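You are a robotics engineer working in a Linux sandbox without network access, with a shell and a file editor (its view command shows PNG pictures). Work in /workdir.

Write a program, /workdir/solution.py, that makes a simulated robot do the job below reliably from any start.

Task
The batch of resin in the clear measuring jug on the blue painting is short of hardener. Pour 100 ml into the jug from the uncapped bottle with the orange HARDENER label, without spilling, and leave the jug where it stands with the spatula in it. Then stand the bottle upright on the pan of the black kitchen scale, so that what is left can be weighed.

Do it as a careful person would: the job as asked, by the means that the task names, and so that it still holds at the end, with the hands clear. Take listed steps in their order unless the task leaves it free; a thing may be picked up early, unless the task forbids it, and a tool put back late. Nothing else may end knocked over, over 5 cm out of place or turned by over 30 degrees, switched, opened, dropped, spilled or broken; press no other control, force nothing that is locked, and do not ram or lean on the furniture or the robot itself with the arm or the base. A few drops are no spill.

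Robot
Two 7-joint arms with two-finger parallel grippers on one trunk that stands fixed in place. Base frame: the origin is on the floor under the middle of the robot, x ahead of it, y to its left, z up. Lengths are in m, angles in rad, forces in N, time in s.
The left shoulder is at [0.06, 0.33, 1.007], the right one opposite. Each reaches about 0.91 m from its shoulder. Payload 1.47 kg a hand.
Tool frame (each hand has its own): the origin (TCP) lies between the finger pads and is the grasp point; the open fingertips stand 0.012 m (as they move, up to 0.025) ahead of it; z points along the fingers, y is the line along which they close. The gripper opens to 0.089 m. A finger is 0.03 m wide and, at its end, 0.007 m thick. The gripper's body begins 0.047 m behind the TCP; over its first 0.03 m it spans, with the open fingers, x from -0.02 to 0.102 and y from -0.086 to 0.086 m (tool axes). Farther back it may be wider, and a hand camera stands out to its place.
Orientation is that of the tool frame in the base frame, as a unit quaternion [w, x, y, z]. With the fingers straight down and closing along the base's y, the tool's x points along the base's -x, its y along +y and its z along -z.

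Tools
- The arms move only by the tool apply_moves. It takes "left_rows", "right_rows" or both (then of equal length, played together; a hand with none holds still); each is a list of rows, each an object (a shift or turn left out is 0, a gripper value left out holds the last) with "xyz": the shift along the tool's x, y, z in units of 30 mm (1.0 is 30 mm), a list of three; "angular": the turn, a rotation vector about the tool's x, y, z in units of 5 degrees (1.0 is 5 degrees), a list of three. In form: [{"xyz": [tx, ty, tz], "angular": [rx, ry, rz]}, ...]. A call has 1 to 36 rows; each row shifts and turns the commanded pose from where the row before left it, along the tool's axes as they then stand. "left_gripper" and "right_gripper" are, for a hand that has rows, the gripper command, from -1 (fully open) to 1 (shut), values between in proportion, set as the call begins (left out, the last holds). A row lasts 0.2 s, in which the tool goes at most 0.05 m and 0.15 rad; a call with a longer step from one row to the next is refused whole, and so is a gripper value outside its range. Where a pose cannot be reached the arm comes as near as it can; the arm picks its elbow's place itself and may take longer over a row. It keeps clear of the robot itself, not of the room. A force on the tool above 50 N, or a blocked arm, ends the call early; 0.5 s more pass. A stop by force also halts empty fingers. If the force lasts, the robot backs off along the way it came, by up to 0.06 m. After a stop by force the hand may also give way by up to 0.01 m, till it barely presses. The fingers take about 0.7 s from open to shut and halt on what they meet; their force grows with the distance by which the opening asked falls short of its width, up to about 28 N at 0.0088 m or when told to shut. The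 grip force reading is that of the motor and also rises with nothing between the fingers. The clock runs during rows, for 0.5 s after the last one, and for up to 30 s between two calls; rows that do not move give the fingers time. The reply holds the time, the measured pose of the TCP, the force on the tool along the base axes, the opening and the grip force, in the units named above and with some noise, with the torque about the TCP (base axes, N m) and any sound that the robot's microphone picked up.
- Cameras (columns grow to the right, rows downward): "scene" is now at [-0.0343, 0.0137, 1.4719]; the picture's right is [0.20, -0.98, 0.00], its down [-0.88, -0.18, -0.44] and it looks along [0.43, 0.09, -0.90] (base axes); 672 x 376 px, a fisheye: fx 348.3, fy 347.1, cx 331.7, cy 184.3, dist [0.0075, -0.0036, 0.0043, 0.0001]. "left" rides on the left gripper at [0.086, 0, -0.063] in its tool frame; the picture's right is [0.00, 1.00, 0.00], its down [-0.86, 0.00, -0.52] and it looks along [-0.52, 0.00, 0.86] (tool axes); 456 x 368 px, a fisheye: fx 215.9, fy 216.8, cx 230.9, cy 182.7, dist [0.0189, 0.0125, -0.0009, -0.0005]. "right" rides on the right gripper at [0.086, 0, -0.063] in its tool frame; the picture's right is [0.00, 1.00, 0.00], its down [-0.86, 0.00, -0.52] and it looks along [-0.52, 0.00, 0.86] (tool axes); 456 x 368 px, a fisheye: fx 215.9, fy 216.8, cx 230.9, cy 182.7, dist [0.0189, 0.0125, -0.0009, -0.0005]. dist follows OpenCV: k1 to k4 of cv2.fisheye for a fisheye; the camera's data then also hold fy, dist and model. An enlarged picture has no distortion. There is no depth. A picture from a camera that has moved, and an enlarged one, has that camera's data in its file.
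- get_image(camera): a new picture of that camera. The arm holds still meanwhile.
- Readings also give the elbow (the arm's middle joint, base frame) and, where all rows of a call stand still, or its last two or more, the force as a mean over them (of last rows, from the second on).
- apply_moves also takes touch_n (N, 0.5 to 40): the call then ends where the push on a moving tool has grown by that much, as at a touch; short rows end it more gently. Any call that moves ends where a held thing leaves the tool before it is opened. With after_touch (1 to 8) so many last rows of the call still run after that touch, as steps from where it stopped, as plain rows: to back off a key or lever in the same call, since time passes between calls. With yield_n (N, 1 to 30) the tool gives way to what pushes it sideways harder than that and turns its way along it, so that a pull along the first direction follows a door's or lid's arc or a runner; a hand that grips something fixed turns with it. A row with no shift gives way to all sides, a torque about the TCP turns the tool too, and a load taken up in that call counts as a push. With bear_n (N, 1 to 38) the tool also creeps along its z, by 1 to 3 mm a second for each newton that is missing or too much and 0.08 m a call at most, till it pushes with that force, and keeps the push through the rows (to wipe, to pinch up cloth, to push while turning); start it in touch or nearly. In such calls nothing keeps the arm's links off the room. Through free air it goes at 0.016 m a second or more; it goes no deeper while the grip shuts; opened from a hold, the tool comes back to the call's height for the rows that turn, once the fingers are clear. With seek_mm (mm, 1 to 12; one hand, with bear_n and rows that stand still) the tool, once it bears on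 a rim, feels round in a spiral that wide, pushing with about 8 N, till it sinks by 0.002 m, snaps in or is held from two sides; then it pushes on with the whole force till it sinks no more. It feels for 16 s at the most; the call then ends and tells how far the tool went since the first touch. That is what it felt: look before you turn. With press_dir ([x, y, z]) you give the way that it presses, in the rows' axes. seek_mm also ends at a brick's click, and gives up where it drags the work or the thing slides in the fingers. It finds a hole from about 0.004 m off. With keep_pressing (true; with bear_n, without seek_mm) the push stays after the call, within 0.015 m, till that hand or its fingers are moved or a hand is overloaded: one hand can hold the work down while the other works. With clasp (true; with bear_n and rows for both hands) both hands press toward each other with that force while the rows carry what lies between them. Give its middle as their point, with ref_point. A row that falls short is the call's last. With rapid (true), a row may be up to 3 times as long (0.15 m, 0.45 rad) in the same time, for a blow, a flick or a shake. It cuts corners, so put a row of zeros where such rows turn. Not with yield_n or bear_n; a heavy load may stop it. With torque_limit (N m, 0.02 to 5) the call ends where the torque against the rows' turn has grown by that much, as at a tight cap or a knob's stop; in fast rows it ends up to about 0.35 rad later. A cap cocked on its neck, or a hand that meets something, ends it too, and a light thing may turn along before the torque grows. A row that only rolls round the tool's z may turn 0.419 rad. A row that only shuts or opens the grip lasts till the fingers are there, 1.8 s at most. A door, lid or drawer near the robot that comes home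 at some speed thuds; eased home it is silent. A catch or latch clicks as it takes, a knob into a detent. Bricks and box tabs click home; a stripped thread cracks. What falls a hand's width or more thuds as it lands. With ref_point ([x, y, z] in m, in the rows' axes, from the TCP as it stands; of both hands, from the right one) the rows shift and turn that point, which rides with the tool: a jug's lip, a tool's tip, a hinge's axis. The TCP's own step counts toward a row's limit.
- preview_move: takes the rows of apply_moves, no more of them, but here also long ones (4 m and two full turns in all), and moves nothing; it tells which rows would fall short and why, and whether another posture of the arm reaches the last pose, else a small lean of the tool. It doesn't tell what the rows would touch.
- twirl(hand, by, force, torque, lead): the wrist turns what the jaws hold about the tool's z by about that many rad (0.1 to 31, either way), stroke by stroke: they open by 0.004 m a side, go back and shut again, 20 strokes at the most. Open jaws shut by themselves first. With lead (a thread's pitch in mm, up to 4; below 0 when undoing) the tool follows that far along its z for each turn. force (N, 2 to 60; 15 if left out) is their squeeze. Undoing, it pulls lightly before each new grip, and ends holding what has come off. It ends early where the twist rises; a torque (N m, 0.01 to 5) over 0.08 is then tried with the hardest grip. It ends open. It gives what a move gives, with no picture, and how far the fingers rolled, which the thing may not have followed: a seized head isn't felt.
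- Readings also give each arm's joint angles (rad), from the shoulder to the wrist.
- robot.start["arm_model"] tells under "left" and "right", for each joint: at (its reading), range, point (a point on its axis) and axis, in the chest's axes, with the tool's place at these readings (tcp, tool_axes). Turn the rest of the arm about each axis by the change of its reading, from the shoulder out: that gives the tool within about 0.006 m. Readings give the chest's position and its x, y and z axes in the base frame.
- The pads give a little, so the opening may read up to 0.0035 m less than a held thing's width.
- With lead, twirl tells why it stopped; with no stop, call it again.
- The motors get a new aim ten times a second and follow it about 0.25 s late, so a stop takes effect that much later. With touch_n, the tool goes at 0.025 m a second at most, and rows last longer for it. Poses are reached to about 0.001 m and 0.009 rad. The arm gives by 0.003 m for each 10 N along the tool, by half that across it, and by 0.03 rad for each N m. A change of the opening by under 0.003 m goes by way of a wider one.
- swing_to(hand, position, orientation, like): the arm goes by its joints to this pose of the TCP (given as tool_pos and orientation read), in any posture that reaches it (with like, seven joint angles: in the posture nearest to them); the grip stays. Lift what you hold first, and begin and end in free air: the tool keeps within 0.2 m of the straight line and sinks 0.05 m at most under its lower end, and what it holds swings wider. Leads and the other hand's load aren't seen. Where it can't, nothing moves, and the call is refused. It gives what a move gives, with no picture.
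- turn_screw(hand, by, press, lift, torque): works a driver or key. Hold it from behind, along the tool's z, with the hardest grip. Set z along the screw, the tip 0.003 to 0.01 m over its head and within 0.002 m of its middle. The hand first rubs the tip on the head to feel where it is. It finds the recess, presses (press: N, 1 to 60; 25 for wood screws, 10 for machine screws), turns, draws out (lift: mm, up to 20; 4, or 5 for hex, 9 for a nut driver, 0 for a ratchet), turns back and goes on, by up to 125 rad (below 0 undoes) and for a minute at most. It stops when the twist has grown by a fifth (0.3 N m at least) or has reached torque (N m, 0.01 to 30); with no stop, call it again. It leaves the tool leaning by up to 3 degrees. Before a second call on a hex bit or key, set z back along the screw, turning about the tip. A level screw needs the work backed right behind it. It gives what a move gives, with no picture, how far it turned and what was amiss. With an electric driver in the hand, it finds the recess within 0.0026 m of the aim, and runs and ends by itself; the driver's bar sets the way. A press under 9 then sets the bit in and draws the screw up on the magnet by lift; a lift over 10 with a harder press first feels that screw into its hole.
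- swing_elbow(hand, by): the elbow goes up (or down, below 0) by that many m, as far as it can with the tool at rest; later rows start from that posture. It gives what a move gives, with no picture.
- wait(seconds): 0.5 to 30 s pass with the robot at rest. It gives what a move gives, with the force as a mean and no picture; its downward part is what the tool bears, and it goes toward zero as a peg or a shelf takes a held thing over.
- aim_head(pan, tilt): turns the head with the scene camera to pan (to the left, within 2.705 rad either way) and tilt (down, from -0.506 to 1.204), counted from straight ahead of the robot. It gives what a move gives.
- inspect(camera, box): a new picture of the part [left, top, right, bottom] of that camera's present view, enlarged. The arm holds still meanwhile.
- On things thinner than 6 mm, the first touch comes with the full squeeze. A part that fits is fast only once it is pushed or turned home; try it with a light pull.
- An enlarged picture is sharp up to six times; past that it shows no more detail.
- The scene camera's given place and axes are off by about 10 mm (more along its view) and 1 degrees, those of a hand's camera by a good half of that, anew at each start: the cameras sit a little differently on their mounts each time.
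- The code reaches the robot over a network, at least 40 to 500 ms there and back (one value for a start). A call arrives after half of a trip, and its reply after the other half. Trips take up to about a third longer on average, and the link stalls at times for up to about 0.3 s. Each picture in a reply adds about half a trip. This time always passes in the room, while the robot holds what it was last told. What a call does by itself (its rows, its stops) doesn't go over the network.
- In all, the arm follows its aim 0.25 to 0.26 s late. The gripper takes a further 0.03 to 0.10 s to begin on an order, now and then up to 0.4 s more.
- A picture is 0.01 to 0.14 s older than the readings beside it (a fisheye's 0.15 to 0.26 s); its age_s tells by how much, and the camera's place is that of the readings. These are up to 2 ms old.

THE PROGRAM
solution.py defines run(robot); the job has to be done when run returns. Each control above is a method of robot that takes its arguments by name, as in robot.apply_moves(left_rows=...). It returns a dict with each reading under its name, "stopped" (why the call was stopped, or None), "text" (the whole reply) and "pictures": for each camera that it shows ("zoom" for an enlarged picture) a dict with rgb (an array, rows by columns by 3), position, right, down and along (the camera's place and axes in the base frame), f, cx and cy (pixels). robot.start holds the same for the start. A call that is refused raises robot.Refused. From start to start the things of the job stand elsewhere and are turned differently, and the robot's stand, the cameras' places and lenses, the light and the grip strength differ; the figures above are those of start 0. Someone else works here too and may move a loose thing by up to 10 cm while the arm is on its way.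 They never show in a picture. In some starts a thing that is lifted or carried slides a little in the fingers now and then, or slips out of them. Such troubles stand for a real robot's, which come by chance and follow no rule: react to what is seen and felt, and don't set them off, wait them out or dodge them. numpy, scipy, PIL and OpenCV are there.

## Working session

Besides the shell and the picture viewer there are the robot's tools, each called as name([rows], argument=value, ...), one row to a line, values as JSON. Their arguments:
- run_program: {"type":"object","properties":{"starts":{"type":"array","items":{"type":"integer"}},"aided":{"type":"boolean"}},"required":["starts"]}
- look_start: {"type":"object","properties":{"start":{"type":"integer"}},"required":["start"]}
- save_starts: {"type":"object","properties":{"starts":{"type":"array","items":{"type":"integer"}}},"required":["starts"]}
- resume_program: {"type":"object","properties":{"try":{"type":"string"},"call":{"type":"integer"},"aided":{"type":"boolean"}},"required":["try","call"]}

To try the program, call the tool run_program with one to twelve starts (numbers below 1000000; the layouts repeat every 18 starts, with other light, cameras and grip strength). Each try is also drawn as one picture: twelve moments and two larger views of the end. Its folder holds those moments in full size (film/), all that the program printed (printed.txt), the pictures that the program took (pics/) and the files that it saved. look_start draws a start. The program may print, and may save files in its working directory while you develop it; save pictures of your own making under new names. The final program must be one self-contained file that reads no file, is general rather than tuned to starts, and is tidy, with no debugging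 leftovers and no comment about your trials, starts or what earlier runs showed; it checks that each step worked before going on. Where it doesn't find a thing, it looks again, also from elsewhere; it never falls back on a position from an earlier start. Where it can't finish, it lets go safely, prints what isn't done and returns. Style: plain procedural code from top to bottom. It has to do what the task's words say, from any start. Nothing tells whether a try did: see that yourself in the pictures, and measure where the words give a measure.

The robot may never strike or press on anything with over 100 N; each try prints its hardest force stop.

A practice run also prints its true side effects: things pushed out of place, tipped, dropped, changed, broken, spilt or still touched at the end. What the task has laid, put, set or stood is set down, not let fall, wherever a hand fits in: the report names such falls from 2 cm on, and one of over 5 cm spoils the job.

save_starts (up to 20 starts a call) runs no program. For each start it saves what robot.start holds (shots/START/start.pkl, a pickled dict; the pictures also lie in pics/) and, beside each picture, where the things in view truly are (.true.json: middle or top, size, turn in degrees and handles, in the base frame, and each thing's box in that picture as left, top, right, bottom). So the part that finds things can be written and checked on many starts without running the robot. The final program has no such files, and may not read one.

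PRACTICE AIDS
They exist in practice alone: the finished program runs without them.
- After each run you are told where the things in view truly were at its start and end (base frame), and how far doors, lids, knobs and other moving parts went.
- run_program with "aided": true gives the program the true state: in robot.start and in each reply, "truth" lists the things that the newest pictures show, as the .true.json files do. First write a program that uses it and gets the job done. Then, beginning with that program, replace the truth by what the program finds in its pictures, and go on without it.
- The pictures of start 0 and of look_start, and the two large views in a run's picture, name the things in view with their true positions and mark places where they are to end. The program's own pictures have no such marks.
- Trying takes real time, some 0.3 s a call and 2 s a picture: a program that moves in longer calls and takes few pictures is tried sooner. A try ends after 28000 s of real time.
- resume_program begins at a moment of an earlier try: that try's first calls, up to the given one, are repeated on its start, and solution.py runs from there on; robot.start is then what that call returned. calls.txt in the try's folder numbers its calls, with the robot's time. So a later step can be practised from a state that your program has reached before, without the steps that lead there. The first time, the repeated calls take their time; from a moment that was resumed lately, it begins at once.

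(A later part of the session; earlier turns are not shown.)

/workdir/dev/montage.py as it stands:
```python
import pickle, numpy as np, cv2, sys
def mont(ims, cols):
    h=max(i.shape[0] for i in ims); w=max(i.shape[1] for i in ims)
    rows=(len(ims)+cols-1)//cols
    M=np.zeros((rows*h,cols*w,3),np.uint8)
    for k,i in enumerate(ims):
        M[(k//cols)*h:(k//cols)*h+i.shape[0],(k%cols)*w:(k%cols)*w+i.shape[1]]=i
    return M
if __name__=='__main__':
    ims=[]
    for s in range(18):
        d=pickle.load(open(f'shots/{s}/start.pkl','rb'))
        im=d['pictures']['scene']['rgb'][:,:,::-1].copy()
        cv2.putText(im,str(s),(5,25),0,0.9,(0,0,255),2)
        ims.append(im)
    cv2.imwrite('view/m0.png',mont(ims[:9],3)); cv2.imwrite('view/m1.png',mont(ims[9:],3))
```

View /workdir/view/m0.png

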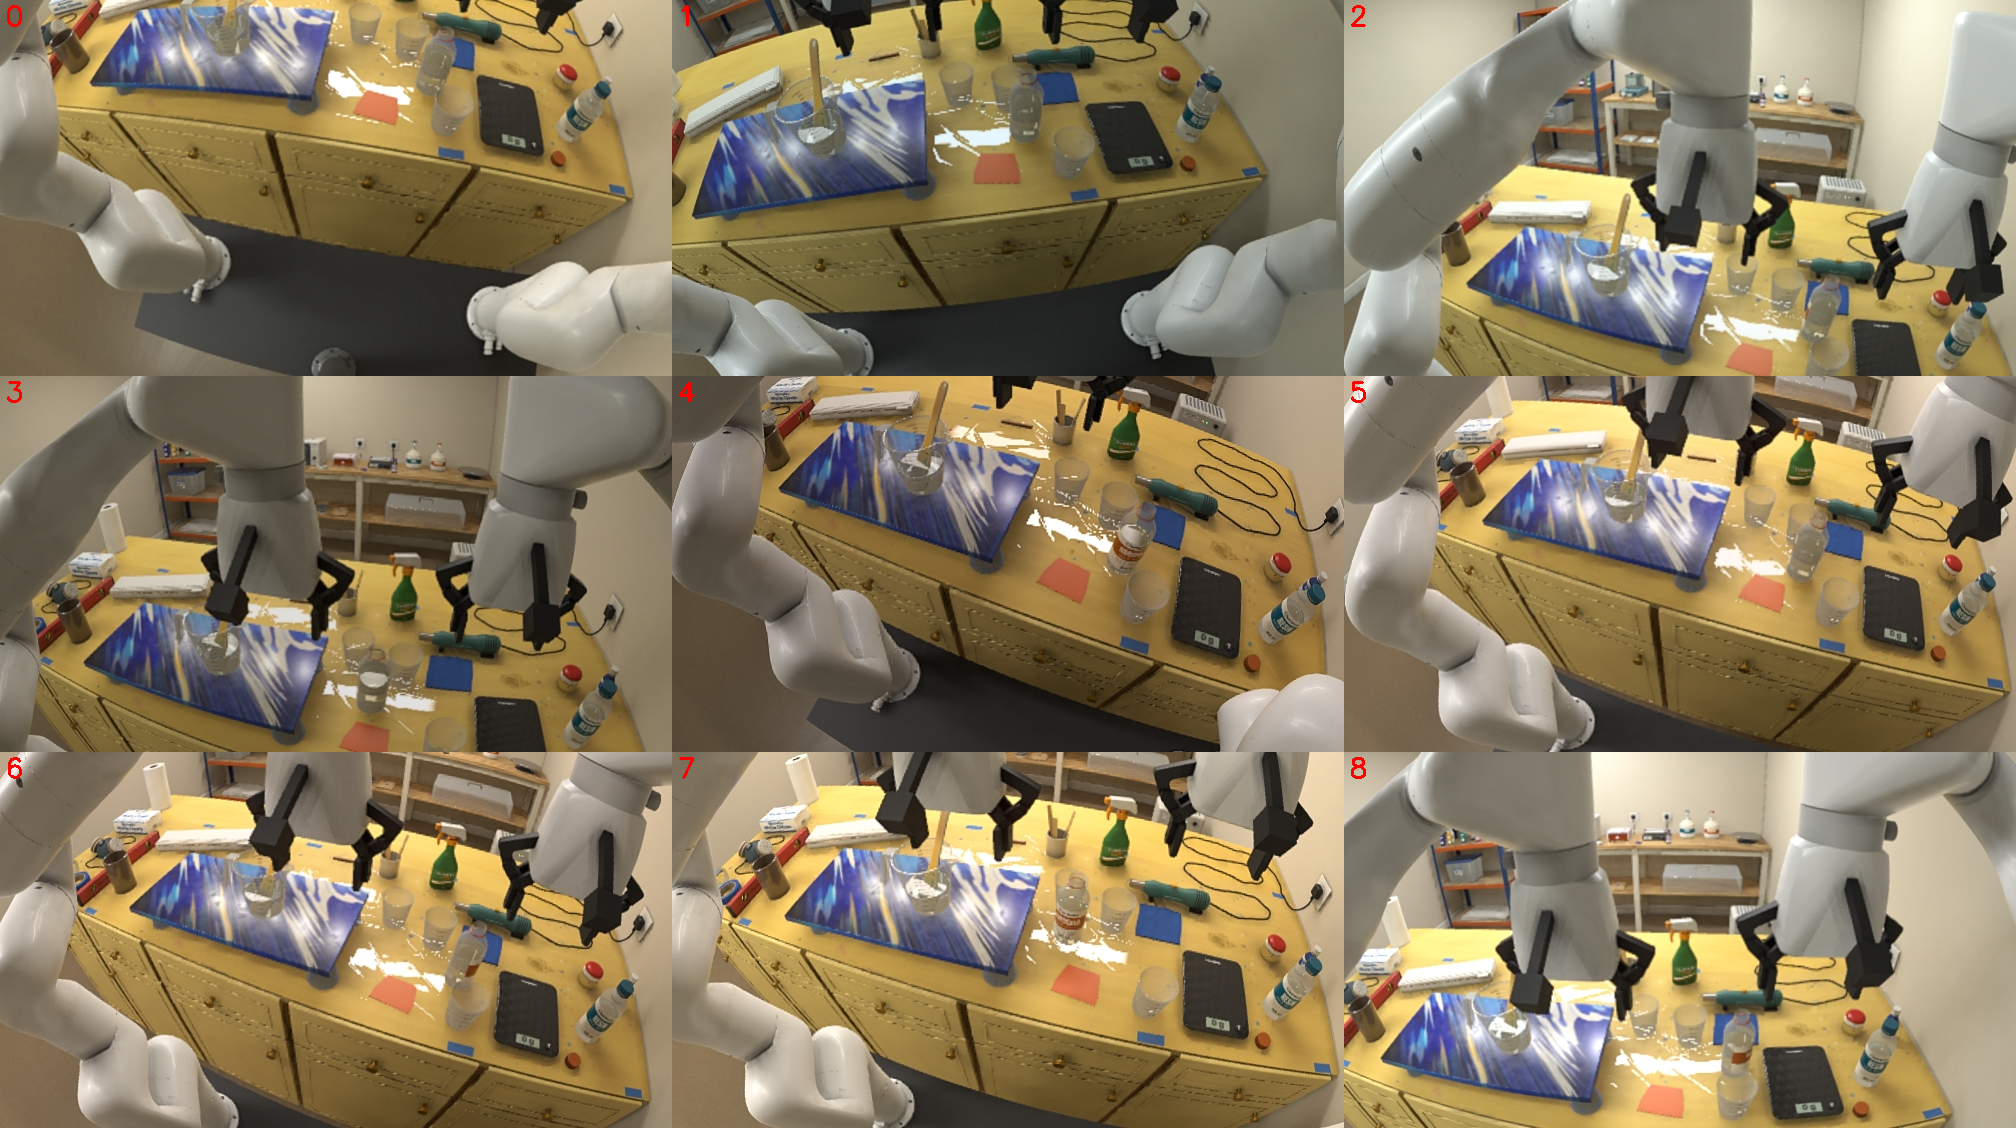

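View /workdir/view/m1.png

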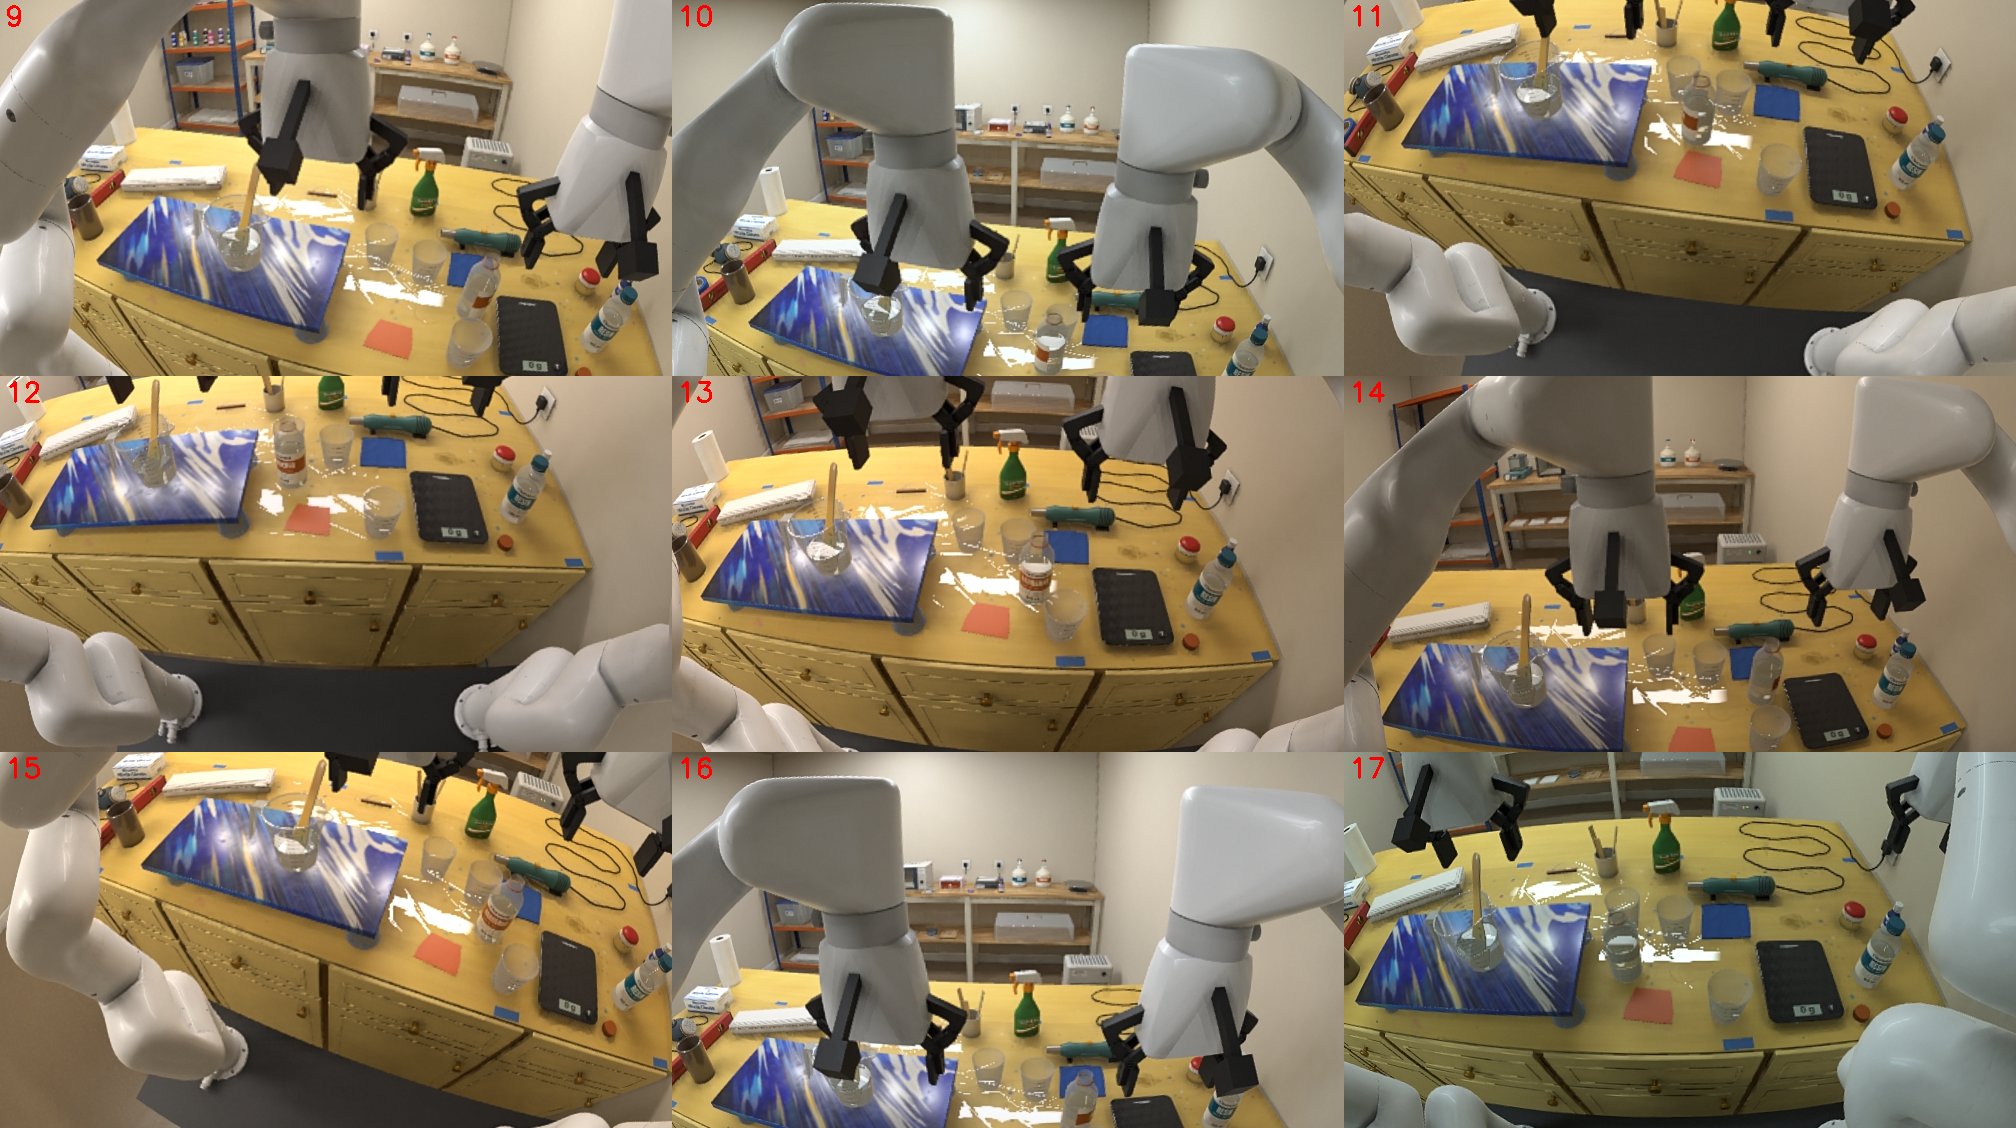

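```bash
cd /workdir; cat > dev/lib.py <<'E'
import math, time, pickle
import numpy as np
import cv2
from scipy.spatial.transform import Rotation as Rot

def unit(v):
    v = np.asarray(v, float)
    return v / np.linalg.norm(v)

def pose_of(reply, hand):
    w, x, y, z = reply[hand + "_orientation"]
    return np.array(reply[hand + "_tool_pos"], float), Rot.from_quat([x, y, z, w]).as_matrix()

def quat(R):
    x, y, z, w = Rot.from_matrix(R).as_quat()
    return [float(w), float(x), float(y), float(z)]

def project(pic, P):
    P = np.asarray(P, float) - pic["position"]
    x, y, z = P @ pic["right"], P @ pic["down"], P @ pic["along"]
    fy = pic.get("fy", pic["f"])
    if pic.get("model") == "fisheye":
        r = np.hypot(x, y) + 1e-12
        t = np.arctan2(r, z)
        k = pic["dist"]
        s = t * (1 + k[0] * t**2 + k[1] * t**4 + k[2] * t**6 + k[3] * t**8) / r
    else:
        s = 1 / z
    return np.stack([pic["cx"] + pic["f"] * x * s, pic["cy"] + fy * y * s], -1)

def rows_to(p0, R0, p1, R1, step=0.03, turn=0.1, n=None):
    rv = Rot.from_matrix(R0.T @ R1).as_rotvec()
    if n is None:
        n = max(1, int(math.ceil(max(np.linalg.norm(p1 - p0) / step, np.linalg.norm(rv) / turn))))
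    rows = []
    for i in range(n):
        R = R0 @ Rot.from_rotvec(rv * i / n).as_matrix()
        rows.append({"xyz": [float(v) for v in R.T @ (p1 - p0) / n / 0.03], "angular": [float(v) for v in np.degrees(rv / n) / 5]})
    return rows

def side_R(yaw, pitch=0.0):
    z = np.array([math.cos(yaw) * math.cos(pitch), math.sin(yaw) * math.cos(pitch), -math.sin(pitch)])
    y = np.array([math.sin(yaw), -math.cos(yaw), 0.0])
    return np.stack([np.cross(y, z), y, z], 1)
E
cat > dev/e1.py <<'E'
def run(robot):
    s = robot.start
    T = {t["name"]: t for t in s["truth"]} if isinstance(s["truth"], list) else s["truth"]
    print(s["truth"])
    t0=time.time()
    r = robot.aim_head(pan=0.1, tilt=0.85)
    print(r["text"], list(r["pictures"]), time.time()-t0)
    pic = robot.get_image(camera="scene")["pictures"]["scene"]
    for name, half in (("hardener bottle", 55), ("measuring jug", 70), ("kitchen scale pan", 70)):
        c = T[name].get("centre", T[name].get("top"))
        u, v = project(pic, c)
        t0=time.time()
        r = robot.inspect(camera="scene", box=[int(u - half), int(v - half), int(u + half), int(v + half)])
        z = r["pictures"]["zoom"]
        print(name, {k: (v if k != "rgb" else v.shape) for k, v in z.items()}, list(r), time.time()-t0)
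    for sec in (0.5, 0.5, 0.5, 2, 2, 2, 2, 8, 8, 8, 8, 30, 30, 30):
        r = robot.wait(seconds=sec)
        print(sec, r["time_s"], r["right_ft_force"], r["right_ft_torque"], r["left_ft_force"], r["left_ft_torque"])
    print(r["text"])
    t0=time.time()
    r = robot.apply_moves(right_rows=[{"xyz": [0, 0, 0]}] * 10)
    print(r["text"], list(r["pictures"]), time.time()-t0)
    p, R = pose_of(r, "right")
    r = robot.preview_move(right_rows=rows_to(p, R, np.array([0.42, -0.15, 1.1]), side_R(0.4, 0.2)))
    print(r)
E
cat > dev/mk.sh <<'E'
#!/bin/bash
cat "$@" > /workdir/solution.py
E
chmod +x dev/mk.sh; dev/mk.sh dev/lib.py dev/e1.py
```

```text
(no output)
```

run_program(starts=[4], aided=true)

```text
start 4: the program ran to its end; ended at 148 s after 21 calls; force stops 0; side effects: none; picture: runs/002_start4/film.png
truly, at the start (base frame, m): hardener bottle middle [0.458, -0.049, 0.951], turned -72.0 degrees; measuring jug middle [0.441, 0.441, 1.009], turned -89.0 degrees; kitchen scale pan top [0.438, -0.27, 0.878], turned -90.0 degrees; lid middle [0.42, -0.45, 1.038], turned -115.0 degrees; resin bottle middle [0.42, -0.45, 0.951], turned -115.0 degrees; kitchen scale tare button middle [0.334, -0.325, 0.879], slid to -0.0 (shut 0.0, open 0.002); stand cup middle [0.349, 0.227, 0.89], turned -70.0 degrees; silicone spatula middle [0.476, 0.412, 1.048], turned -106.0 degrees; lid middle [0.32, -0.4, 0.868], turned -90.0 degrees; kitchen scale middle [0.42, -0.27, 0.869], turned -90.0 degrees; notched spreader middle [0.371, 0.054, 0.861], turned -98.0 degrees; mixing cup middle [0.35, -0.1, 0.906], turned -90.0 degrees
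truly, at the end (base frame, m): hardener bottle middle [0.458, -0.049, 0.951], turned -72.0 degrees; measuring jug middle [0.441, 0.441, 1.009], turned -89.0 degrees; kitchen scale pan top [0.438, -0.27, 0.878], turned -90.0 degrees; lid middle [0.42, -0.45, 1.038], turned -115.0 degrees; resin bottle middle [0.42, -0.45, 0.951], turned -115.0 degrees; kitchen scale tare button middle [0.334, -0.325, 0.879], slid to -0.0 (shut 0.0, open 0.002); stand cup middle [0.349, 0.227, 0.89], turned -70.0 degrees; silicone spatula middle [0.476, 0.412, 1.048], turned -106.0 degrees; lid middle [0.32, -0.4, 0.868], turned -90.0 degrees; kitchen scale middle [0.42, -0.27, 0.869], turned -90.0 degrees; notched spreader middle [0.371, 0.054, 0.861], turned -98.0 degrees; mixing cup middle [0.35, -0.1, 0.906], turned -90.0 degrees
truly, parts that move: kitchen scale tare button slides from 0 (shut) to 2 (open) mm: -0 at the start, -0 to -0 on the way, -0 at the end
2728]
right joints allow a turn about the tool's z of: [1.047, -6.283]
chest position: [0.0, 0.0, 1.007]
chest axes: [[1.0, 0.0, 0.0], [0.0, 1.0, 0.0], [0.0, 0.0, 1.0]]
head pan, tilt: [0.101, 0.852] [] 2.620624542236328
{'stopped': None, 'text': "right hand would fall short: row 11, 12, 13, 14, 15, 16, 17, 18, 19, 20, 21, 22, 23, 24, 25, 26, 27, 28, 29 (row 11: the arm would meet the robot's body; short by 0.01 m and 0.105 rad; another posture of the arm reaches the last pose)", 'right hand would fall short': "row 11, 12, 13, 14, 15, 16, 17, 18, 19, 20, 21, 22, 23, 24, 25, 26, 27, 28, 29 (row 11: the arm would meet the robot's body; short by 0.01 m and 0.105 rad; another posture of the arm reaches the last pose)", 'truth': [{'name': 'hardener bottle', 'centre': [0.458, -0.049, 0.951], 'size': [0.07, 0.07, 0.183], 'yaw':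 -72.0, 'tilt': 0, 'foot_top_z': [0.86, 1.043]}, {'name': 'measuring jug', 'centre': [0.441, 0.441, 1.009], 'size': [0.207, 0.129, 0.14], 'yaw': -89.0, 'tilt': 0, 'foot_top_z': [0.938, 1.079], 'handles': [[0.44, 0.528, 1.028]]}, {'name': 'kitchen scale pan', 'top': [0.438, -0.27, 0.878], 'size': [0.146, 0.14], 'yaw': -90.0}, {'name': 'lid', 'centre': [0.42, -0.45, 1.038], 'size': [0.038, 0.038, 0.016], 'yaw': -115.0, 'tilt': 0, 'foot_top_z': [1.03, 1.046]}, {'name': 'resin bottle', 'centre': [0.42, -0.45, 0.951], 'size': [0.07, 0.07, 0.183], 'yaw': -115.0, 'tilt': 0, 'foot_top_z': [0.86, 1.043]}, {'name': 'kitchen scale tare button', 'centre': [0.334, -0.325, 0.879], 'handles': [[0.334, -0.325, 0.881]], 'moves': 'slides', 'axis': [0.0, 0.0, -1.0], 'now': -0.0, 'shut_open': [0.0, 0.002]}, {'name': 'stand cup', 'centre': [0.349, 0.227, 0.89], 'size': [0.073, 0.073, 0.06], 'yaw': -70.0, 'tilt': 180, 'foot_top_z': [0.86, 0.92]}, {'name': 'silicone spatula', 'centre': [0.476, 0.412, 1.048], 'size': [0.048, 0.008, 0.244], 'yaw': -106.0, 'tilt': 31, 'foot_top_z': [0.941, 1.156]}, {'name': 'lid', 'centre': [0.32, -0.4, 0.868], 'size': [0.038, 0.038, 0.016], 'yaw': -90.0, 'tilt': 0, 'foot_top_z': [0.86, 0.876]}, {'name': 'kitchen scale', 'centre': [0.42, -0.27, 0.869], 'size': [0.17, 0.22, 0.018], 'yaw': -90.0, 'tilt': 0, 'foot_top_z': [0.86, 0.878]}, {'name': 'notched spreader', 'centre': [0.371, 0.054, 0.861], 'size': [0.1, 0.082, 0.002], 'yaw': -98.0, 'tilt': 0, 'foot_top_z': [0.86, 0.862]}, {'name': 'mixing cup', 'centre': [0.35, -0.1, 0.906], 'size': [0.084, 0.084, 0.092], 'yaw': -90.0, 'tilt': 0, 'foot_top_z': [0.86, 0.952]}], 'pictures': {}}
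```

```bash
cd /workdir; ls -R runs/002_start4; tail -n +2 runs/002_start4/printed.txt | cut -c1-600 | head -70; cat runs/002_start4/calls.txt | head -8
```

```text
runs/002_start4:
calls.txt
film
film.png
pics
printed.txt
solution.py

runs/002_start4/film:
00_0s.png
01_2s.png
02_7s.png
03_12s.png
04_18s.png
05_26s.png
06_44s.png
07_53s.png
08_83s.png
09_114s.png
10_145s.png
11_148s.png

runs/002_start4/pics:
000_left.json
000_left.png
000_right.json
000_right.png
000_scene.json
000_scene.png
002_scene.json
002_scene.png
003_zoom.json
003_zoom.png
004_zoom.json
004_zoom.png
005_zoom.json
005_zoom.png
time_s: 1.3
left_tool_pos: [0.2958, 0.1232, 1.2885]
left_orientation: [0.0, 0.0, 1.0, 0.0]
left_ft_force: [-0.4, -1.3, 0.1]
left_ft_torque: [-0.01, -0.01, -0.02]
left_opening: 0.0886
left_finger_force: 0.1
left_joint angles: [0.759, -0.267, -0.026, 1.339, -0.009, 2.068, -2.412]
left_elbow: [0.0449, 0.3508, 1.3013]
right_tool_pos: [0.3269, -0.3298, 1.2889]
right_orientation: [0.0, 0.0, 1.0, 0.0]
right_ft_force: [-0.1, -0.5, 0.2]
right_ft_torque: [-0.02, 0.02, 0.01]
right_opening: 0.0887
right_finger_force: 0.1
right_joint angles: [-1.218, -0.588, 0.559, 1.422, 0.374, 2.201, 2.63]
right_elbow: [0.0423, -0.202, 1.2728]
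chest position: [0.0, 0.0, 1.007]
chest axes: [[1.0, 0.0, 0.0], [0.0, 1.0, 0.0], [0.0, 0.0, 1.0]]
head pan, tilt: [0.101, 0.852] [] 1.6055245399475098
hardener bottle {'position': array([-0.0143,  0.0088,  1.4925]), 'right': array([ 0.1006, -0.9949,  0.    ]), 'down': array([-0.7481, -0.0757, -0.6593]), 'along': array([ 0.6559,  0.0664, -0.7519]), 'f': 2038.1, 'cx': 29.0, 'cy': 313.1, 'age_s': 0.177, 'rgb': (672, 672, 3)} ['stopped', 'text', '5.85 times; it has an f, cx and cy of its own', 'truth', 'pictures'] 2.6968441009521484
measuring jug {'position': array([-0.0143,  0.0088,  1.4925]), 'right': array([ 0.1006, -0.9949,  0.    ]), 'down': array([-0.7481, -0.0757, -0.6593]), 'along': array([ 0.6559,  0.0664, -0.7519]), 'f': 1188.1, 'cx': 1051.9, 'cy': 446.0, 'age_s': 0.159, 'rgb': (672, 672, 3)} ['stopped', 'text', '3.41 times; it has an f, cx and cy of its own', 'truth', 'pictures'] 2.962817907333374
kitchen scale pan {'position': array([-0.0143,  0.0088,  1.4925]), 'right': array([ 0.1006, -0.9949,  0.    ]), 'down': array([-0.7481, -0.0757, -0.6593]), 'along': array([ 0.6559,  0.0664, -0.7519]), 'f': 1310.2, 'cx': -276.4, 'cy': 159.9, 'age_s': 0.174, 'rgb': (672, 672, 3)} ['stopped', 'text', '3.76 times; it has an f, cx and cy of its own', 'truth', 'pictures'] 2.223355531692505
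0.5 4.1 [0.7, 0.2, -0.6] [0.02, 0.0, -0.02] [0.0, 0.2, 0.5] [0.02, -0.01, 0.0]
0.5 5.4 [0.1, 0.3, 0.0] [0.05, 0.0, -0.02] [-0.3, 0.6, 0.4] [0.03, 0.01, -0.03]
0.5 6.6 [0.1, -0.2, -1.4] [-0.01, -0.01, 0.0] [0.3, 0.0, -0.9] [0.0, 0.02, -0.01]
2 9.3 [-0.8, 0.2, -0.1] [0.01, 0.02, -0.02] [0.7, 0.8, 0.3] [0.0, -0.01, -0.02]
2 12.1 [-0.7, 0.5, -0.3] [0.0, 0.0, -0.02] [0.1, -0.4, -0.1] [0.01, -0.01, 0.0]
2 14.8 [0.1, -0.8, -0.5] [0.02, 0.0, -0.03] [0.5, -1.0, 0.1] [-0.01, 0.01, -0.02]
2 17.6 [0.6, 0.6, -0.3] [-0.01, 0.04, -0.01] [-0.9, -0.3, -0.2] [-0.04, -0.03, 0.02]
8 26.4 [0.6, 0.2, -0.5] [0.03, -0.02, 0.01] [0.1, 1.3, 0.3] [-0.03, 0.0, 0.0]
8 35.1 [0.8, 0.0, -0.6] [0.02, 0.02, 0.02] [-0.1, -0.3, 0.3] [0.01, 0.0, -0.01]
8 43.9 [-0.1, 0.1, 0.2] [-0.02, -0.02, -0.03] [-0.5, 0.2, 0.3] [0.0, 0.02, -0.01]
8 52.6 [-0.7, 0.1, 0.0] [-0.01, 0.0, 0.01] [0.0, 0.0, 1.0] [0.01, 0.04, 0.01]
30 83.4 [-0.5, -0.8, 0.1] [0.0, 0.0, 0.01] [-0.3, -0.3, 0.5] [0.01, -0.01, -0.05]
30 114.1 [-0.3, -0.3, 0.4] [-0.01, 0.0, -0.01] [0.3, 0.3, -0.3] [0.03, 0.0, -0.01]
30 144.8 [-0.4, 0.9, 0.3] [-0.04, -0.02, -0.01] [-0.2, -0.2, 0.0] [0.0, 0.04, -0.02]
time_s: 144.8
left_tool_pos: [0.2958, 0.1232, 1.2885]
left_orientation: [0.0, 0.0, 1.0, 0.0]
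left_ft_force: [-0.2, -0.2, 0.0]
left_mean force: [0.0, 0.03, -0.01]
left_ft_torque: [0.0, 0.04, -0.02]
left_opening: 0.0886
left_finger_force: 0.1
left_joint angles: [0.759, -0.267, -0.026, 1.339, -0.009, 2.068, -2.412]
left_elbow: [0.0449, 0.3508, 1.3013]
right_tool_pos: [0.3269, -0.3298, 1.2889]
right_orientation: [0.0, 0.0, 1.0, 0.0]
right_ft_force: [-0.4, 0.9, 0.3]
right_mean force: [0.02, 0.0, 0.03]
right_ft_torque: [-0.04, -0.02, -0.01]
right_opening: 0.0887
right_finger_force: 0.0
right_joint angles: [-1.218, -0.588, 0.559, 1.422, 0.374, 2.201, 2.63]
right_elbow: [0.0423, -0.202, 1.2728]
chest position: [0.0, 0.0, 1.007]
chest axes: [[1.0, 0.0, 0.0], [0.0, 1.0, 0.0], [0.0, 0.0, 1.0]]
head pan, tilt: [0.101, 0.852]
time_s: 147.6
left_tool_pos: [0.2958, 0.1232, 1.2885]
left_orientation: [0.0, 0.0, 1.0, 0.0]
left_ft_force: [-0.9, -0.1, 0.3]
left_mean force: [-0.15, 0.06, 0.09]
left_ft_torque: [-0.03, -0.02, 0.0]
left_opening: 0.0886
left_finger_force: 0.0
left_joint angles: [0.759, -0.267, -0.026, 1.339, -0.009, 2.068, -2.412]
left_elbow: [0.0449, 0.3508, 1.3013]
right_tool_pos: [0.3269, -0.3298, 1.2889]
1 1.3 s aim_head
2 1.6 s get_image
3 2.0 s inspect
4 2.4 s inspect
5 2.7 s inspect
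6 4.1 s wait
7 5.4 s wait
8 6.6 s wait
```

```bash
cd /workdir; cat > dev/mv.py <<'E'
import sys, cv2, numpy as np
sys.path.insert(0,'/workdir/dev')
from montage import mont
out=sys.argv[1]; cols=int(sys.argv[2]); sc=float(sys.argv[3])
ims=[]
for f in sys.argv[4:]:
    im=cv2.imread(f)
    if sc!=1: im=cv2.resize(im,None,fx=sc,fy=sc,interpolation=cv2.INTER_AREA if sc<1 else cv2.INTER_CUBIC)
    ims.append(im)
cv2.imwrite(out,mont(ims,cols))
E
python3 dev/mv.py view/a.png 3 1 runs/002_start4/pics/00[345]_zoom.png
```

```text
(no output)
```

View /workdir/view/a.png

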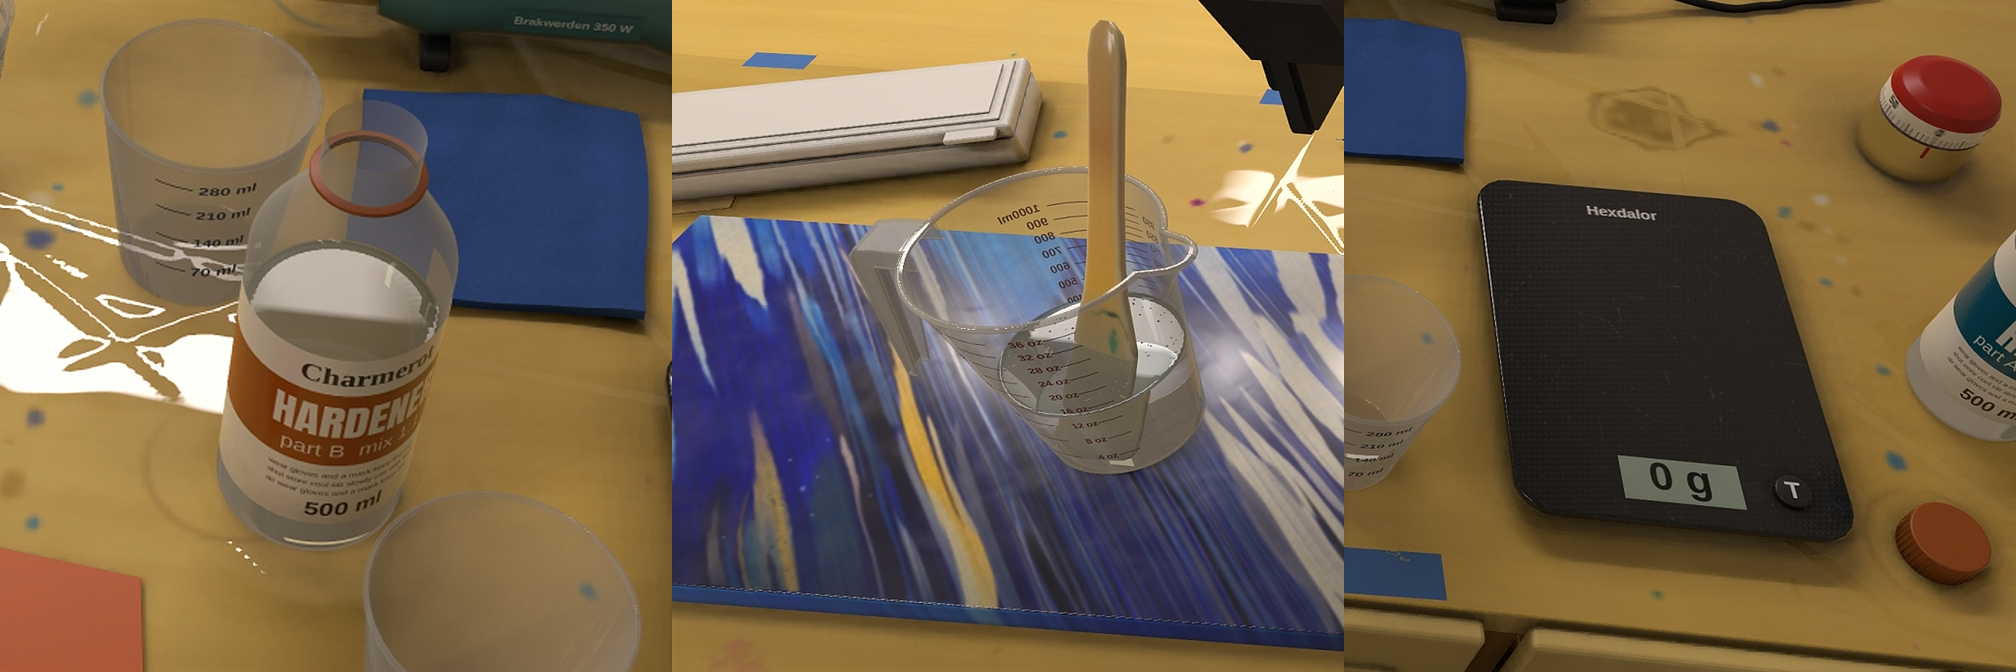

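```bash
cd /workdir; cat > dev/kin.py <<'E'
import sys; sys.path.insert(0,'/workdir/dev')
from lib import *
def arm_of(start, hand):
    m = start["arm_model"][hand]
    C = np.array(start["chest axes"], float).T
    o = np.array(start["chest position"], float)
    ax = np.array(m["axis"]) @ C.T
    U,_,Vt = np.linalg.svd(C @ np.array(m["tool_axes"]).T)
    return dict(at=np.array(m["at"]), range=np.array(m["range"]), point=np.array(m["point"]) @ C.T + o,
                axis=ax/np.linalg.norm(ax,axis=1)[:,None], tcp=C @ np.array(m["tcp"]) + o, R=U@Vt)
def rodr(a, t):
    K = np.array([[0, -a[2], a[1]], [a[2], 0, -a[0]], [-a[1], a[0], 0]])
    return np.eye(3) + math.sin(t) * K + (1 - math.cos(t)) * K @ K
def fk(A, q):
    R = np.eye(3); t = np.zeros(3); P = []; W = []
    for i in range(7):
        P.append(R @ A["point"][i] + t); W.append(R @ A["axis"][i])
        Q = rodr(A["axis"][i], q[i] - A["at"][i])
        t = R @ (A["point"][i] - Q @ A["point"][i]) + t
        R = R @ Q
    return R @ A["tcp"] + t, R @ A["R"], np.array(P), np.array(W)
def ik(A, p, R, q, it=100):
    q = np.array(q, float)
    for _ in range(it):
        p1, R1, P, W = fk(A, q)
        e = np.r_[p - p1, 0.3*Rot.from_matrix(R @ R1.T).as_rotvec()]
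        if np.linalg.norm(e) < 1e-4: return q, True
        J = np.r_[np.cross(W, p1 - P).T, 0.3*W.T]
        dq = J.T @ np.linalg.solve(J @ J.T + 1e-4 * np.eye(6), e)
        dq *= min(1, 0.3 / np.abs(dq).max())
        q = np.clip(q + dq, A["range"][:, 0] + 0.02, A["range"][:, 1] - 0.02)
    return q, False
if __name__ == '__main__':
    np.set_printoptions(precision=2, suppress=True, linewidth=200)
    s = pickle.load(open('/workdir/shots/0/start.pkl', 'rb'))
    A = arm_of(s, 'left')
    s4 = pickle.load(open('/workdir/shots/17/start.pkl', 'rb'))
    print(fk(A, s4['left_joint angles'])[:2], s4['left_tool_pos'])
    print(fk(A, np.zeros(7)))
    for k in range(18):
        d=pickle.load(open(f'/workdir/shots/{k}/start.pkl', 'rb')); print(k, d['left_joint angles'], d['right_joint angles'])
    rng = np.random.default_rng(0)
    p = np.array([0.55, -0.1, 0.97]); R = side_R(-0.6, 0.3)
    out = []
    for k in range(60):
        q, ok = ik(A, p, R, rng.uniform(A['range'][:, 0], A['range'][:, 1]))
        if ok:
            P = fk(A, q)[2]
            if P[3][2] > 1.15: out.append((q, P[3], P[4]))
    for q, e, w in sorted(out, key=lambda a: a[0][4]): print(q, e, w)
E
python3 dev/kin.py
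```

```text
(array([0.32, 0.23, 1.29]), array([[-1.,  0.,  0.],
       [ 0.,  1., -0.],
       [-0., -0., -1.]])) [0.3163, 0.2307, 1.2884]
(array([-0.04,  0.33,  1.89]), array([[-1., -0.,  0.],
       [ 0., -1., -0.],
       [ 0., -0.,  1.]]), array([[ 0.06,  0.33,  1.01],
       [ 0.06,  0.33,  1.01],
       [ 0.06,  0.33,  1.3 ],
       [ 0.11,  0.33,  1.3 ],
       [ 0.04,  0.33,  1.64],
       [ 0.04,  0.33,  1.64],
       [-0.04,  0.33,  1.74]]), array([[ 0.,  0., -1.],
       [ 0.,  1.,  0.],
       [-0.,  0., -1.],
       [ 0.,  1., -0.],
       [-0.,  0., -1.],
       [ 0.,  1.,  0.],
       [-0.,  0., -1.]]))
0 [0.634, -0.204, 0.089, 1.279, 0.021, 2.065, -2.412] [0.67, -0.237, 0.045, 1.314, 0.012, 2.065, -2.421]
1 [0.702, -0.126, 0.073, 1.201, 0.01, 2.066, -2.363] [0.766, -0.328, -0.049, 1.393, -0.017, 2.077, -2.431]
2 [0.728, -0.176, 0.03, 1.253, 0.005, 2.065, -2.382] [0.915, -0.384, -0.147, 1.431, -0.063, 2.089, -2.395]
3 [0.855, -0.38, -0.113, 1.431, -0.049, 2.089, -2.416] [0.686, -0.173, 0.065, 1.251, 0.012, 2.063, -2.388]
4 [0.759, -0.267, -0.026, 1.339, -0.009, 2.068, -2.412] [-1.218, -0.588, 0.559, 1.422, 0.374, 2.201, 2.63]
5 [0.942, -0.278, -0.154, 1.346, -0.049, 2.068, -2.372] [0.771, -0.298, -0.044, 1.367, -0.014, 2.072, -2.419]
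6 [0.906, -0.384, -0.143, 1.431, -0.061, 2.089, -2.398] [0.691, -0.218, 0.04, 1.295, 0.01, 2.065, -2.407]
7 [0.942, -0.424, -0.164, 1.459, -0.08, 2.101, -2.389] [0.644, -0.108, 0.096, 1.08, 0.012, 2.168, -2.396]
8 [0.696, -0.258, 0.021, 1.333, 0.005, 2.065, -2.424] [0.641, -0.166, 0.056, 1.103, 0.01, 2.204, -2.438]
9 [0.73, -0.171, -0.002, 1.15, 0.0, 2.162, -2.414] [0.913, -0.396, -0.147, 1.44, -0.065, 2.093, -2.398]
10 [0.833, -0.284, -0.103, 1.248, -0.035, 2.176, -2.428] [0.724, -0.086, 0.073, 1.159, 0.007, 2.068, -2.34]
11 [0.819, -0.319, -0.08, 1.384, -0.028, 2.075, -2.414] [0.675, -0.208, 0.056, 1.285, 0.012, 2.065, -2.405]
12 [0.934, -0.304, -0.171, 1.216, -0.065, 2.225, -2.412] [0.691, -0.218, 0.04, 1.295, 0.01, 2.065, -2.407]
13 [0.7, -0.152, 0.019, 1.096, 0.003, 2.197, -2.423] [0.77, -0.265, -0.033, 1.337, -0.01, 2.068, -2.41]
14 [0.649, -0.028, 0.178, 1.093, 0.005, 2.077, -2.313] [1.304, -0.483, -0.492, 1.421, -0.264, 2.138, -2.424]
15 [0.646, -0.223, 0.07, 1.299, 0.017, 2.066, -2.419] [0.752, -0.201, -0.04, 1.136, -0.007, 2.204, -2.431]
16 [0.805, -0.304, -0.068, 1.372, -0.021, 2.073, -2.412] [0.915, -0.386, -0.147, 1.433, -0.063, 2.091, -2.395]
17 [1.171, -0.456, -0.435, 1.426, -0.22, 2.122, -2.484] [-1.281, -0.611, 0.571, 1.419, 0.398, 2.215, 2.594]
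[-1.56 -0.41  2.26  1.99 -3.03  0.36 -2.9 ] [0.1  0.18 1.26] [0.36 0.01 1.11]
[ 1.58  0.41 -0.88  1.99 -3.03  0.36 -2.9 ] [0.1  0.18 1.26] [0.36 0.01 1.11]
[ 1.58  0.41 -0.88  1.99 -3.03  0.36 -2.9 ] [0.1  0.18 1.26] [0.36 0.01 1.11]
[ 1.44  0.35 -0.73  1.99 -2.97  0.37 -3.03] [0.11 0.2  1.27] [0.37 0.01 1.12]
[ 1.44  0.35 -0.73  1.99 -2.97  0.37 -3.03] [0.11 0.2  1.27] [0.37 0.01 1.12]
[ 1.44  0.35 -0.73  1.99 -2.97  0.37 -3.03] [0.11 0.2  1.27] [0.37 0.01 1.12]
[ 1.08  0.28 -0.36  2.01 -2.88  0.4   3.03] [0.14 0.23 1.28] [0.38 0.03 1.12]
[ 1.08  0.28 -0.36  2.01 -2.88  0.4   3.03] [0.14 0.23 1.28] [0.38 0.03 1.12]
[ 0.74  0.26 -0.01  2.02 -2.82  0.42  2.89] [0.15 0.24 1.28] [0.38 0.04 1.11]
[-2.51 -0.26 -3.03  2.02 -2.81  0.43  2.85] [0.16 0.25 1.28] [0.39 0.04 1.11]
[-2.51 -0.26 -3.03  2.02 -2.81  0.43  2.85] [0.16 0.25 1.28] [0.39 0.04 1.11]
[-2.51 -0.26 -3.03  2.02 -2.81  0.43  2.85] [0.16 0.25 1.28] [0.39 0.04 1.11]
[-2.69 -0.27 -2.85  2.03 -2.78  0.45  2.78] [0.17 0.26 1.28] [0.39 0.04 1.11]
[ 2.98 -0.41 -2.2   2.06 -2.69  0.54  2.47] [0.21 0.31 1.26] [0.4  0.06 1.1 ]
[-0.25  0.46  1.04  2.07 -2.67  0.57  2.39] [0.22 0.32 1.26] [0.4  0.07 1.1 ]
[ 2.77 -0.59 -1.94  2.09 -2.64  0.63  2.23] [0.24 0.35 1.24] [0.4  0.07 1.09]
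[-0.53  0.97  1.44  2.14 -2.63  0.82  1.85] [0.3  0.41 1.17] [0.4  0.09 1.06]
[-0.53  0.96  1.43  2.13 -2.63  0.81  1.87] [0.3  0.41 1.17] [0.4  0.09 1.06]
[ 2.7  -0.71 -1.85  2.1  -2.63  0.69  2.11] [0.26 0.37 1.22] [0.4  0.08 1.08]
[ 1.56  0.68 -0.96  2.24 -0.07 -0.79  0.6 ] [0.11 0.12 1.22] [0.36 0.08 0.98]
[-1.64 -0.64  2.27  2.24 -0.02 -0.78  0.51] [0.11 0.13 1.22] [0.36 0.07 0.98]
[-2.23 -0.47  3.03  2.22  0.26 -0.82 -0.07] [0.17 0.19 1.24] [0.33 0.04 0.97]
[-2.23 -0.47  3.03  2.22  0.26 -0.82 -0.07] [0.17 0.19 1.24] [0.33 0.04 0.97]
[ 0.75  0.47  0.08  2.22  0.31 -0.84 -0.18] [0.19 0.2  1.24] [0.33 0.03 0.97]
[ 1.85  0.63 -1.17  1.99  3.03  0.36 -2.45] [0.06 0.14 1.23] [ 0.34 -0.02  1.1 ]
[ 1.85  0.63 -1.17  1.99  3.03  0.36 -2.45] [0.06 0.14 1.23] [ 0.34 -0.02  1.1 ]
```

```bash
cd /workdir; cat > dev/k2.py <<'E'
from kin import *
np.set_printoptions(precision=2, suppress=True, linewidth=200)
s = pickle.load(open('/workdir/shots/0/start.pkl', 'rb'))
A = arm_of(s, 'left')
def ikn(A,p,R,q,qref,w=0.1):
    # pull toward q3=0 in null space
    q=np.array(q,float)
    for _ in range(200):
        p1, R1, P, W = fk(A, q)
        e = np.r_[p - p1, 0.3*Rot.from_matrix(R @ R1.T).as_rotvec(), 0.1*(qref-q[2])]
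        if np.linalg.norm(e) < 1e-4: return q, True
        J = np.r_[np.cross(W, p1 - P).T, 0.3*W.T, [[0,0,0.1,0,0,0,0]]]
        dq = J.T @ np.linalg.solve(J @ J.T + 1e-5 * np.eye(7), e)
        dq *= min(1, 0.3 / np.abs(dq).max())
        q = np.clip(q + dq, A["range"][:, 0] + 0.02, A["range"][:, 1] - 0.02)
    return q, False
rng = np.random.default_rng(0)
def fam(name,p,R):
    out=[]
    for k in range(30):
        q0=np.array([0.7,0.2,0,2,rng.uniform(-3,3),rng.uniform(-1.5,2),rng.uniform(-3,3)])
        q,ok=ikn(A,np.array(p),R,q0,0)
        if ok and abs(q[0])<2 and not any(np.abs(q-o).max()<0.05 for o in out): out.append(q)
    print(name,p)
    for q in sorted(out,key=lambda q:q[4]):
        P=fk(A,q)[2]; print('    ',q,P[3],P[4])
d=math.radians
if __name__=='__main__':
  for yaw in (-10,15):
    fam(f'grasp yaw {yaw}',[0.57,-0.13,0.965],side_R(d(yaw),d(18)))
    fam(f'grasp yaw {yaw}',[0.46,0.11,0.965],side_R(d(yaw),d(18)))
  for yaw,az in ((10,80),(25,85)):
    for jug in ((0.541,0.415),(0.441,0.415)):
      for tilt in (0,75):
        u=np.array([math.cos(d(az)),math.sin(d(az)),0])
        R=Rot.from_rotvec(np.cross([0,0,1],u)*d(tilt)).as_matrix()@side_R(d(yaw),d(18))
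        fam(f'pour {yaw} {az} {tilt}',list(np.round(np.r_[jug,1.13]-0.11*u,3)),R)
  fam('scale',[0.488,-0.37,0.985],side_R(d(-35),d(18)))
  fam('scale',[0.438,-0.27,0.985],side_R(d(-35),d(18)))
E
cd dev; python3 k2.py
```

```text
grasp yaw -10 [0.57, -0.13, 0.965]
     [ 0.88  0.41 -0.    1.87 -1.94  0.72  2.3 ] [0.17 0.2  1.25] [ 0.36 -0.04  1.09]
     [ 1.08  0.76 -0.    1.62  1.29 -0.89 -0.77] [0.17 0.12 1.18] [ 0.31 -0.14  0.99]
grasp yaw -10 [0.46, 0.11, 0.965]
     [ 0.64 -0.34 -0.    2.73 -2.34  0.63  2.6 ] [0.02 0.36 1.3 ] [0.26 0.19 1.1 ]
     [ 0.91  0.14 -0.    2.81  0.79 -1.11 -0.15] [0.12 0.26 1.29] [0.2  0.14 0.97]
grasp yaw 15 [0.57, -0.13, 0.965]
     [ 1.02  0.61 -0.    1.59 -1.47  1.16  2.13] [0.17 0.15 1.22] [ 0.34 -0.13  1.08]
grasp yaw 15 [0.46, 0.11, 0.965]
     [ 0.91 -0.16  0.    2.59 -1.66  1.07  2.39] [0.06 0.33 1.3 ] [0.24 0.1  1.09]
     [ 1.1   0.36 -0.    2.39  1.5  -1.2  -0.41] [0.13 0.19 1.26] [0.22 0.01 0.97]
pour 10 80 0 [np.float64(0.522), np.float64(0.307), np.float64(1.13)]
     [-0.04 -0.6   0.    2.53 -1.88  0.14  1.92] [-0.06  0.33  1.28] [0.29 0.34 1.23]
     [ 0.51 -0.39 -0.    2.57  1.3  -0.67 -0.98] [0.   0.36 1.3 ] [0.29 0.2  1.17]
pour 10 80 75 [np.float64(0.522), np.float64(0.307), np.float64(1.13)]
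     [-0.46 -0.28  0.    2.36 -1.65 -0.79  2.66] [0.03 0.32 1.3 ] [0.33 0.47 1.21]
     [ 0.01 -0.61 -0.    2.55  1.4   0.37 -0.14] [-0.06  0.33  1.28] [0.28 0.33 1.23]
pour 10 80 0 [np.float64(0.422), np.float64(0.307), np.float64(1.13)]
     [-0.02 -1.13 -0.    2.94 -1.08  0.17  1.12] [-0.18  0.33  1.18] [0.17 0.33 1.17]
     [ 0.79 -0.7  -0.    2.73  1.62 -0.89 -1.23] [-0.05  0.44  1.26] [0.2  0.19 1.18]
pour 10 80 75 [np.float64(0.422), np.float64(0.307), np.float64(1.13)]
     [-0.66 -0.59  0.    2.59 -1.79 -0.97  2.73] [-0.03  0.26  1.28] [0.24 0.47 1.21]
     [-0.06 -1.09 -0.    2.85  1.06  0.5   0.21] [-0.17  0.32  1.19] [0.18 0.34 1.2 ]
pour 25 85 0 [np.float64(0.531), np.float64(0.305), np.float64(1.13)]
     [ 0.23 -0.55 -0.    2.51 -1.58  0.63  1.82] [-0.04  0.35  1.28] [0.29 0.28 1.22]
     [ 0.6  -0.15 -0.    2.34  1.53 -0.96 -1.03] [0.07 0.32 1.3 ] [0.33 0.14 1.17]
pour 25 85 75 [np.float64(0.531), np.float64(0.305), np.float64(1.13)]
     [-0.32 -0.27  0.    2.12 -2.17 -0.63 -2.92] [0.03 0.32 1.3 ] [0.37 0.43 1.28]
     [ 0.06 -0.57 -0.    2.53  0.8   0.28  0.54] [-0.06  0.34  1.28] [0.29 0.32 1.22]
pour 25 85 0 [np.float64(0.431), np.float64(0.305), np.float64(1.13)]
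     [ 0.41 -0.97  0.    2.78 -1.36  0.81  1.61] [-0.14  0.41  1.22] [0.19 0.28 1.21]
     [ 0.82 -0.41  0.    2.57  1.67 -1.14 -1.05] [0.01 0.38 1.3 ] [0.24 0.14 1.17]
pour 25 85 75 [np.float64(0.431), np.float64(0.305), np.float64(1.13)]
     [-0.46 -0.6   0.    2.38 -2.17 -0.78 -2.96] [-0.05  0.28  1.28] [0.26 0.43 1.28]
     [ 0.01 -1.02  0.    2.79  0.58  0.46  0.77] [-0.16  0.33  1.2 ] [0.19 0.33 1.21]
scale [0.488, -0.37, 0.985]
     [ 1.07  0.8   0.    1.24 -1.82  0.45  1.99] [0.18 0.11 1.17] [ 0.34 -0.18  1.09]
scale [0.438, -0.27, 0.985]
     [ 1.08  0.42  0.    1.79 -2.11  0.52  2.34] [0.14 0.18 1.25] [ 0.29 -0.1   1.11]
     [ 1.29  0.68  0.    1.72  1.06 -0.75 -0.68] [0.12 0.11 1.2 ] [ 0.2  -0.16  1.  ]
```

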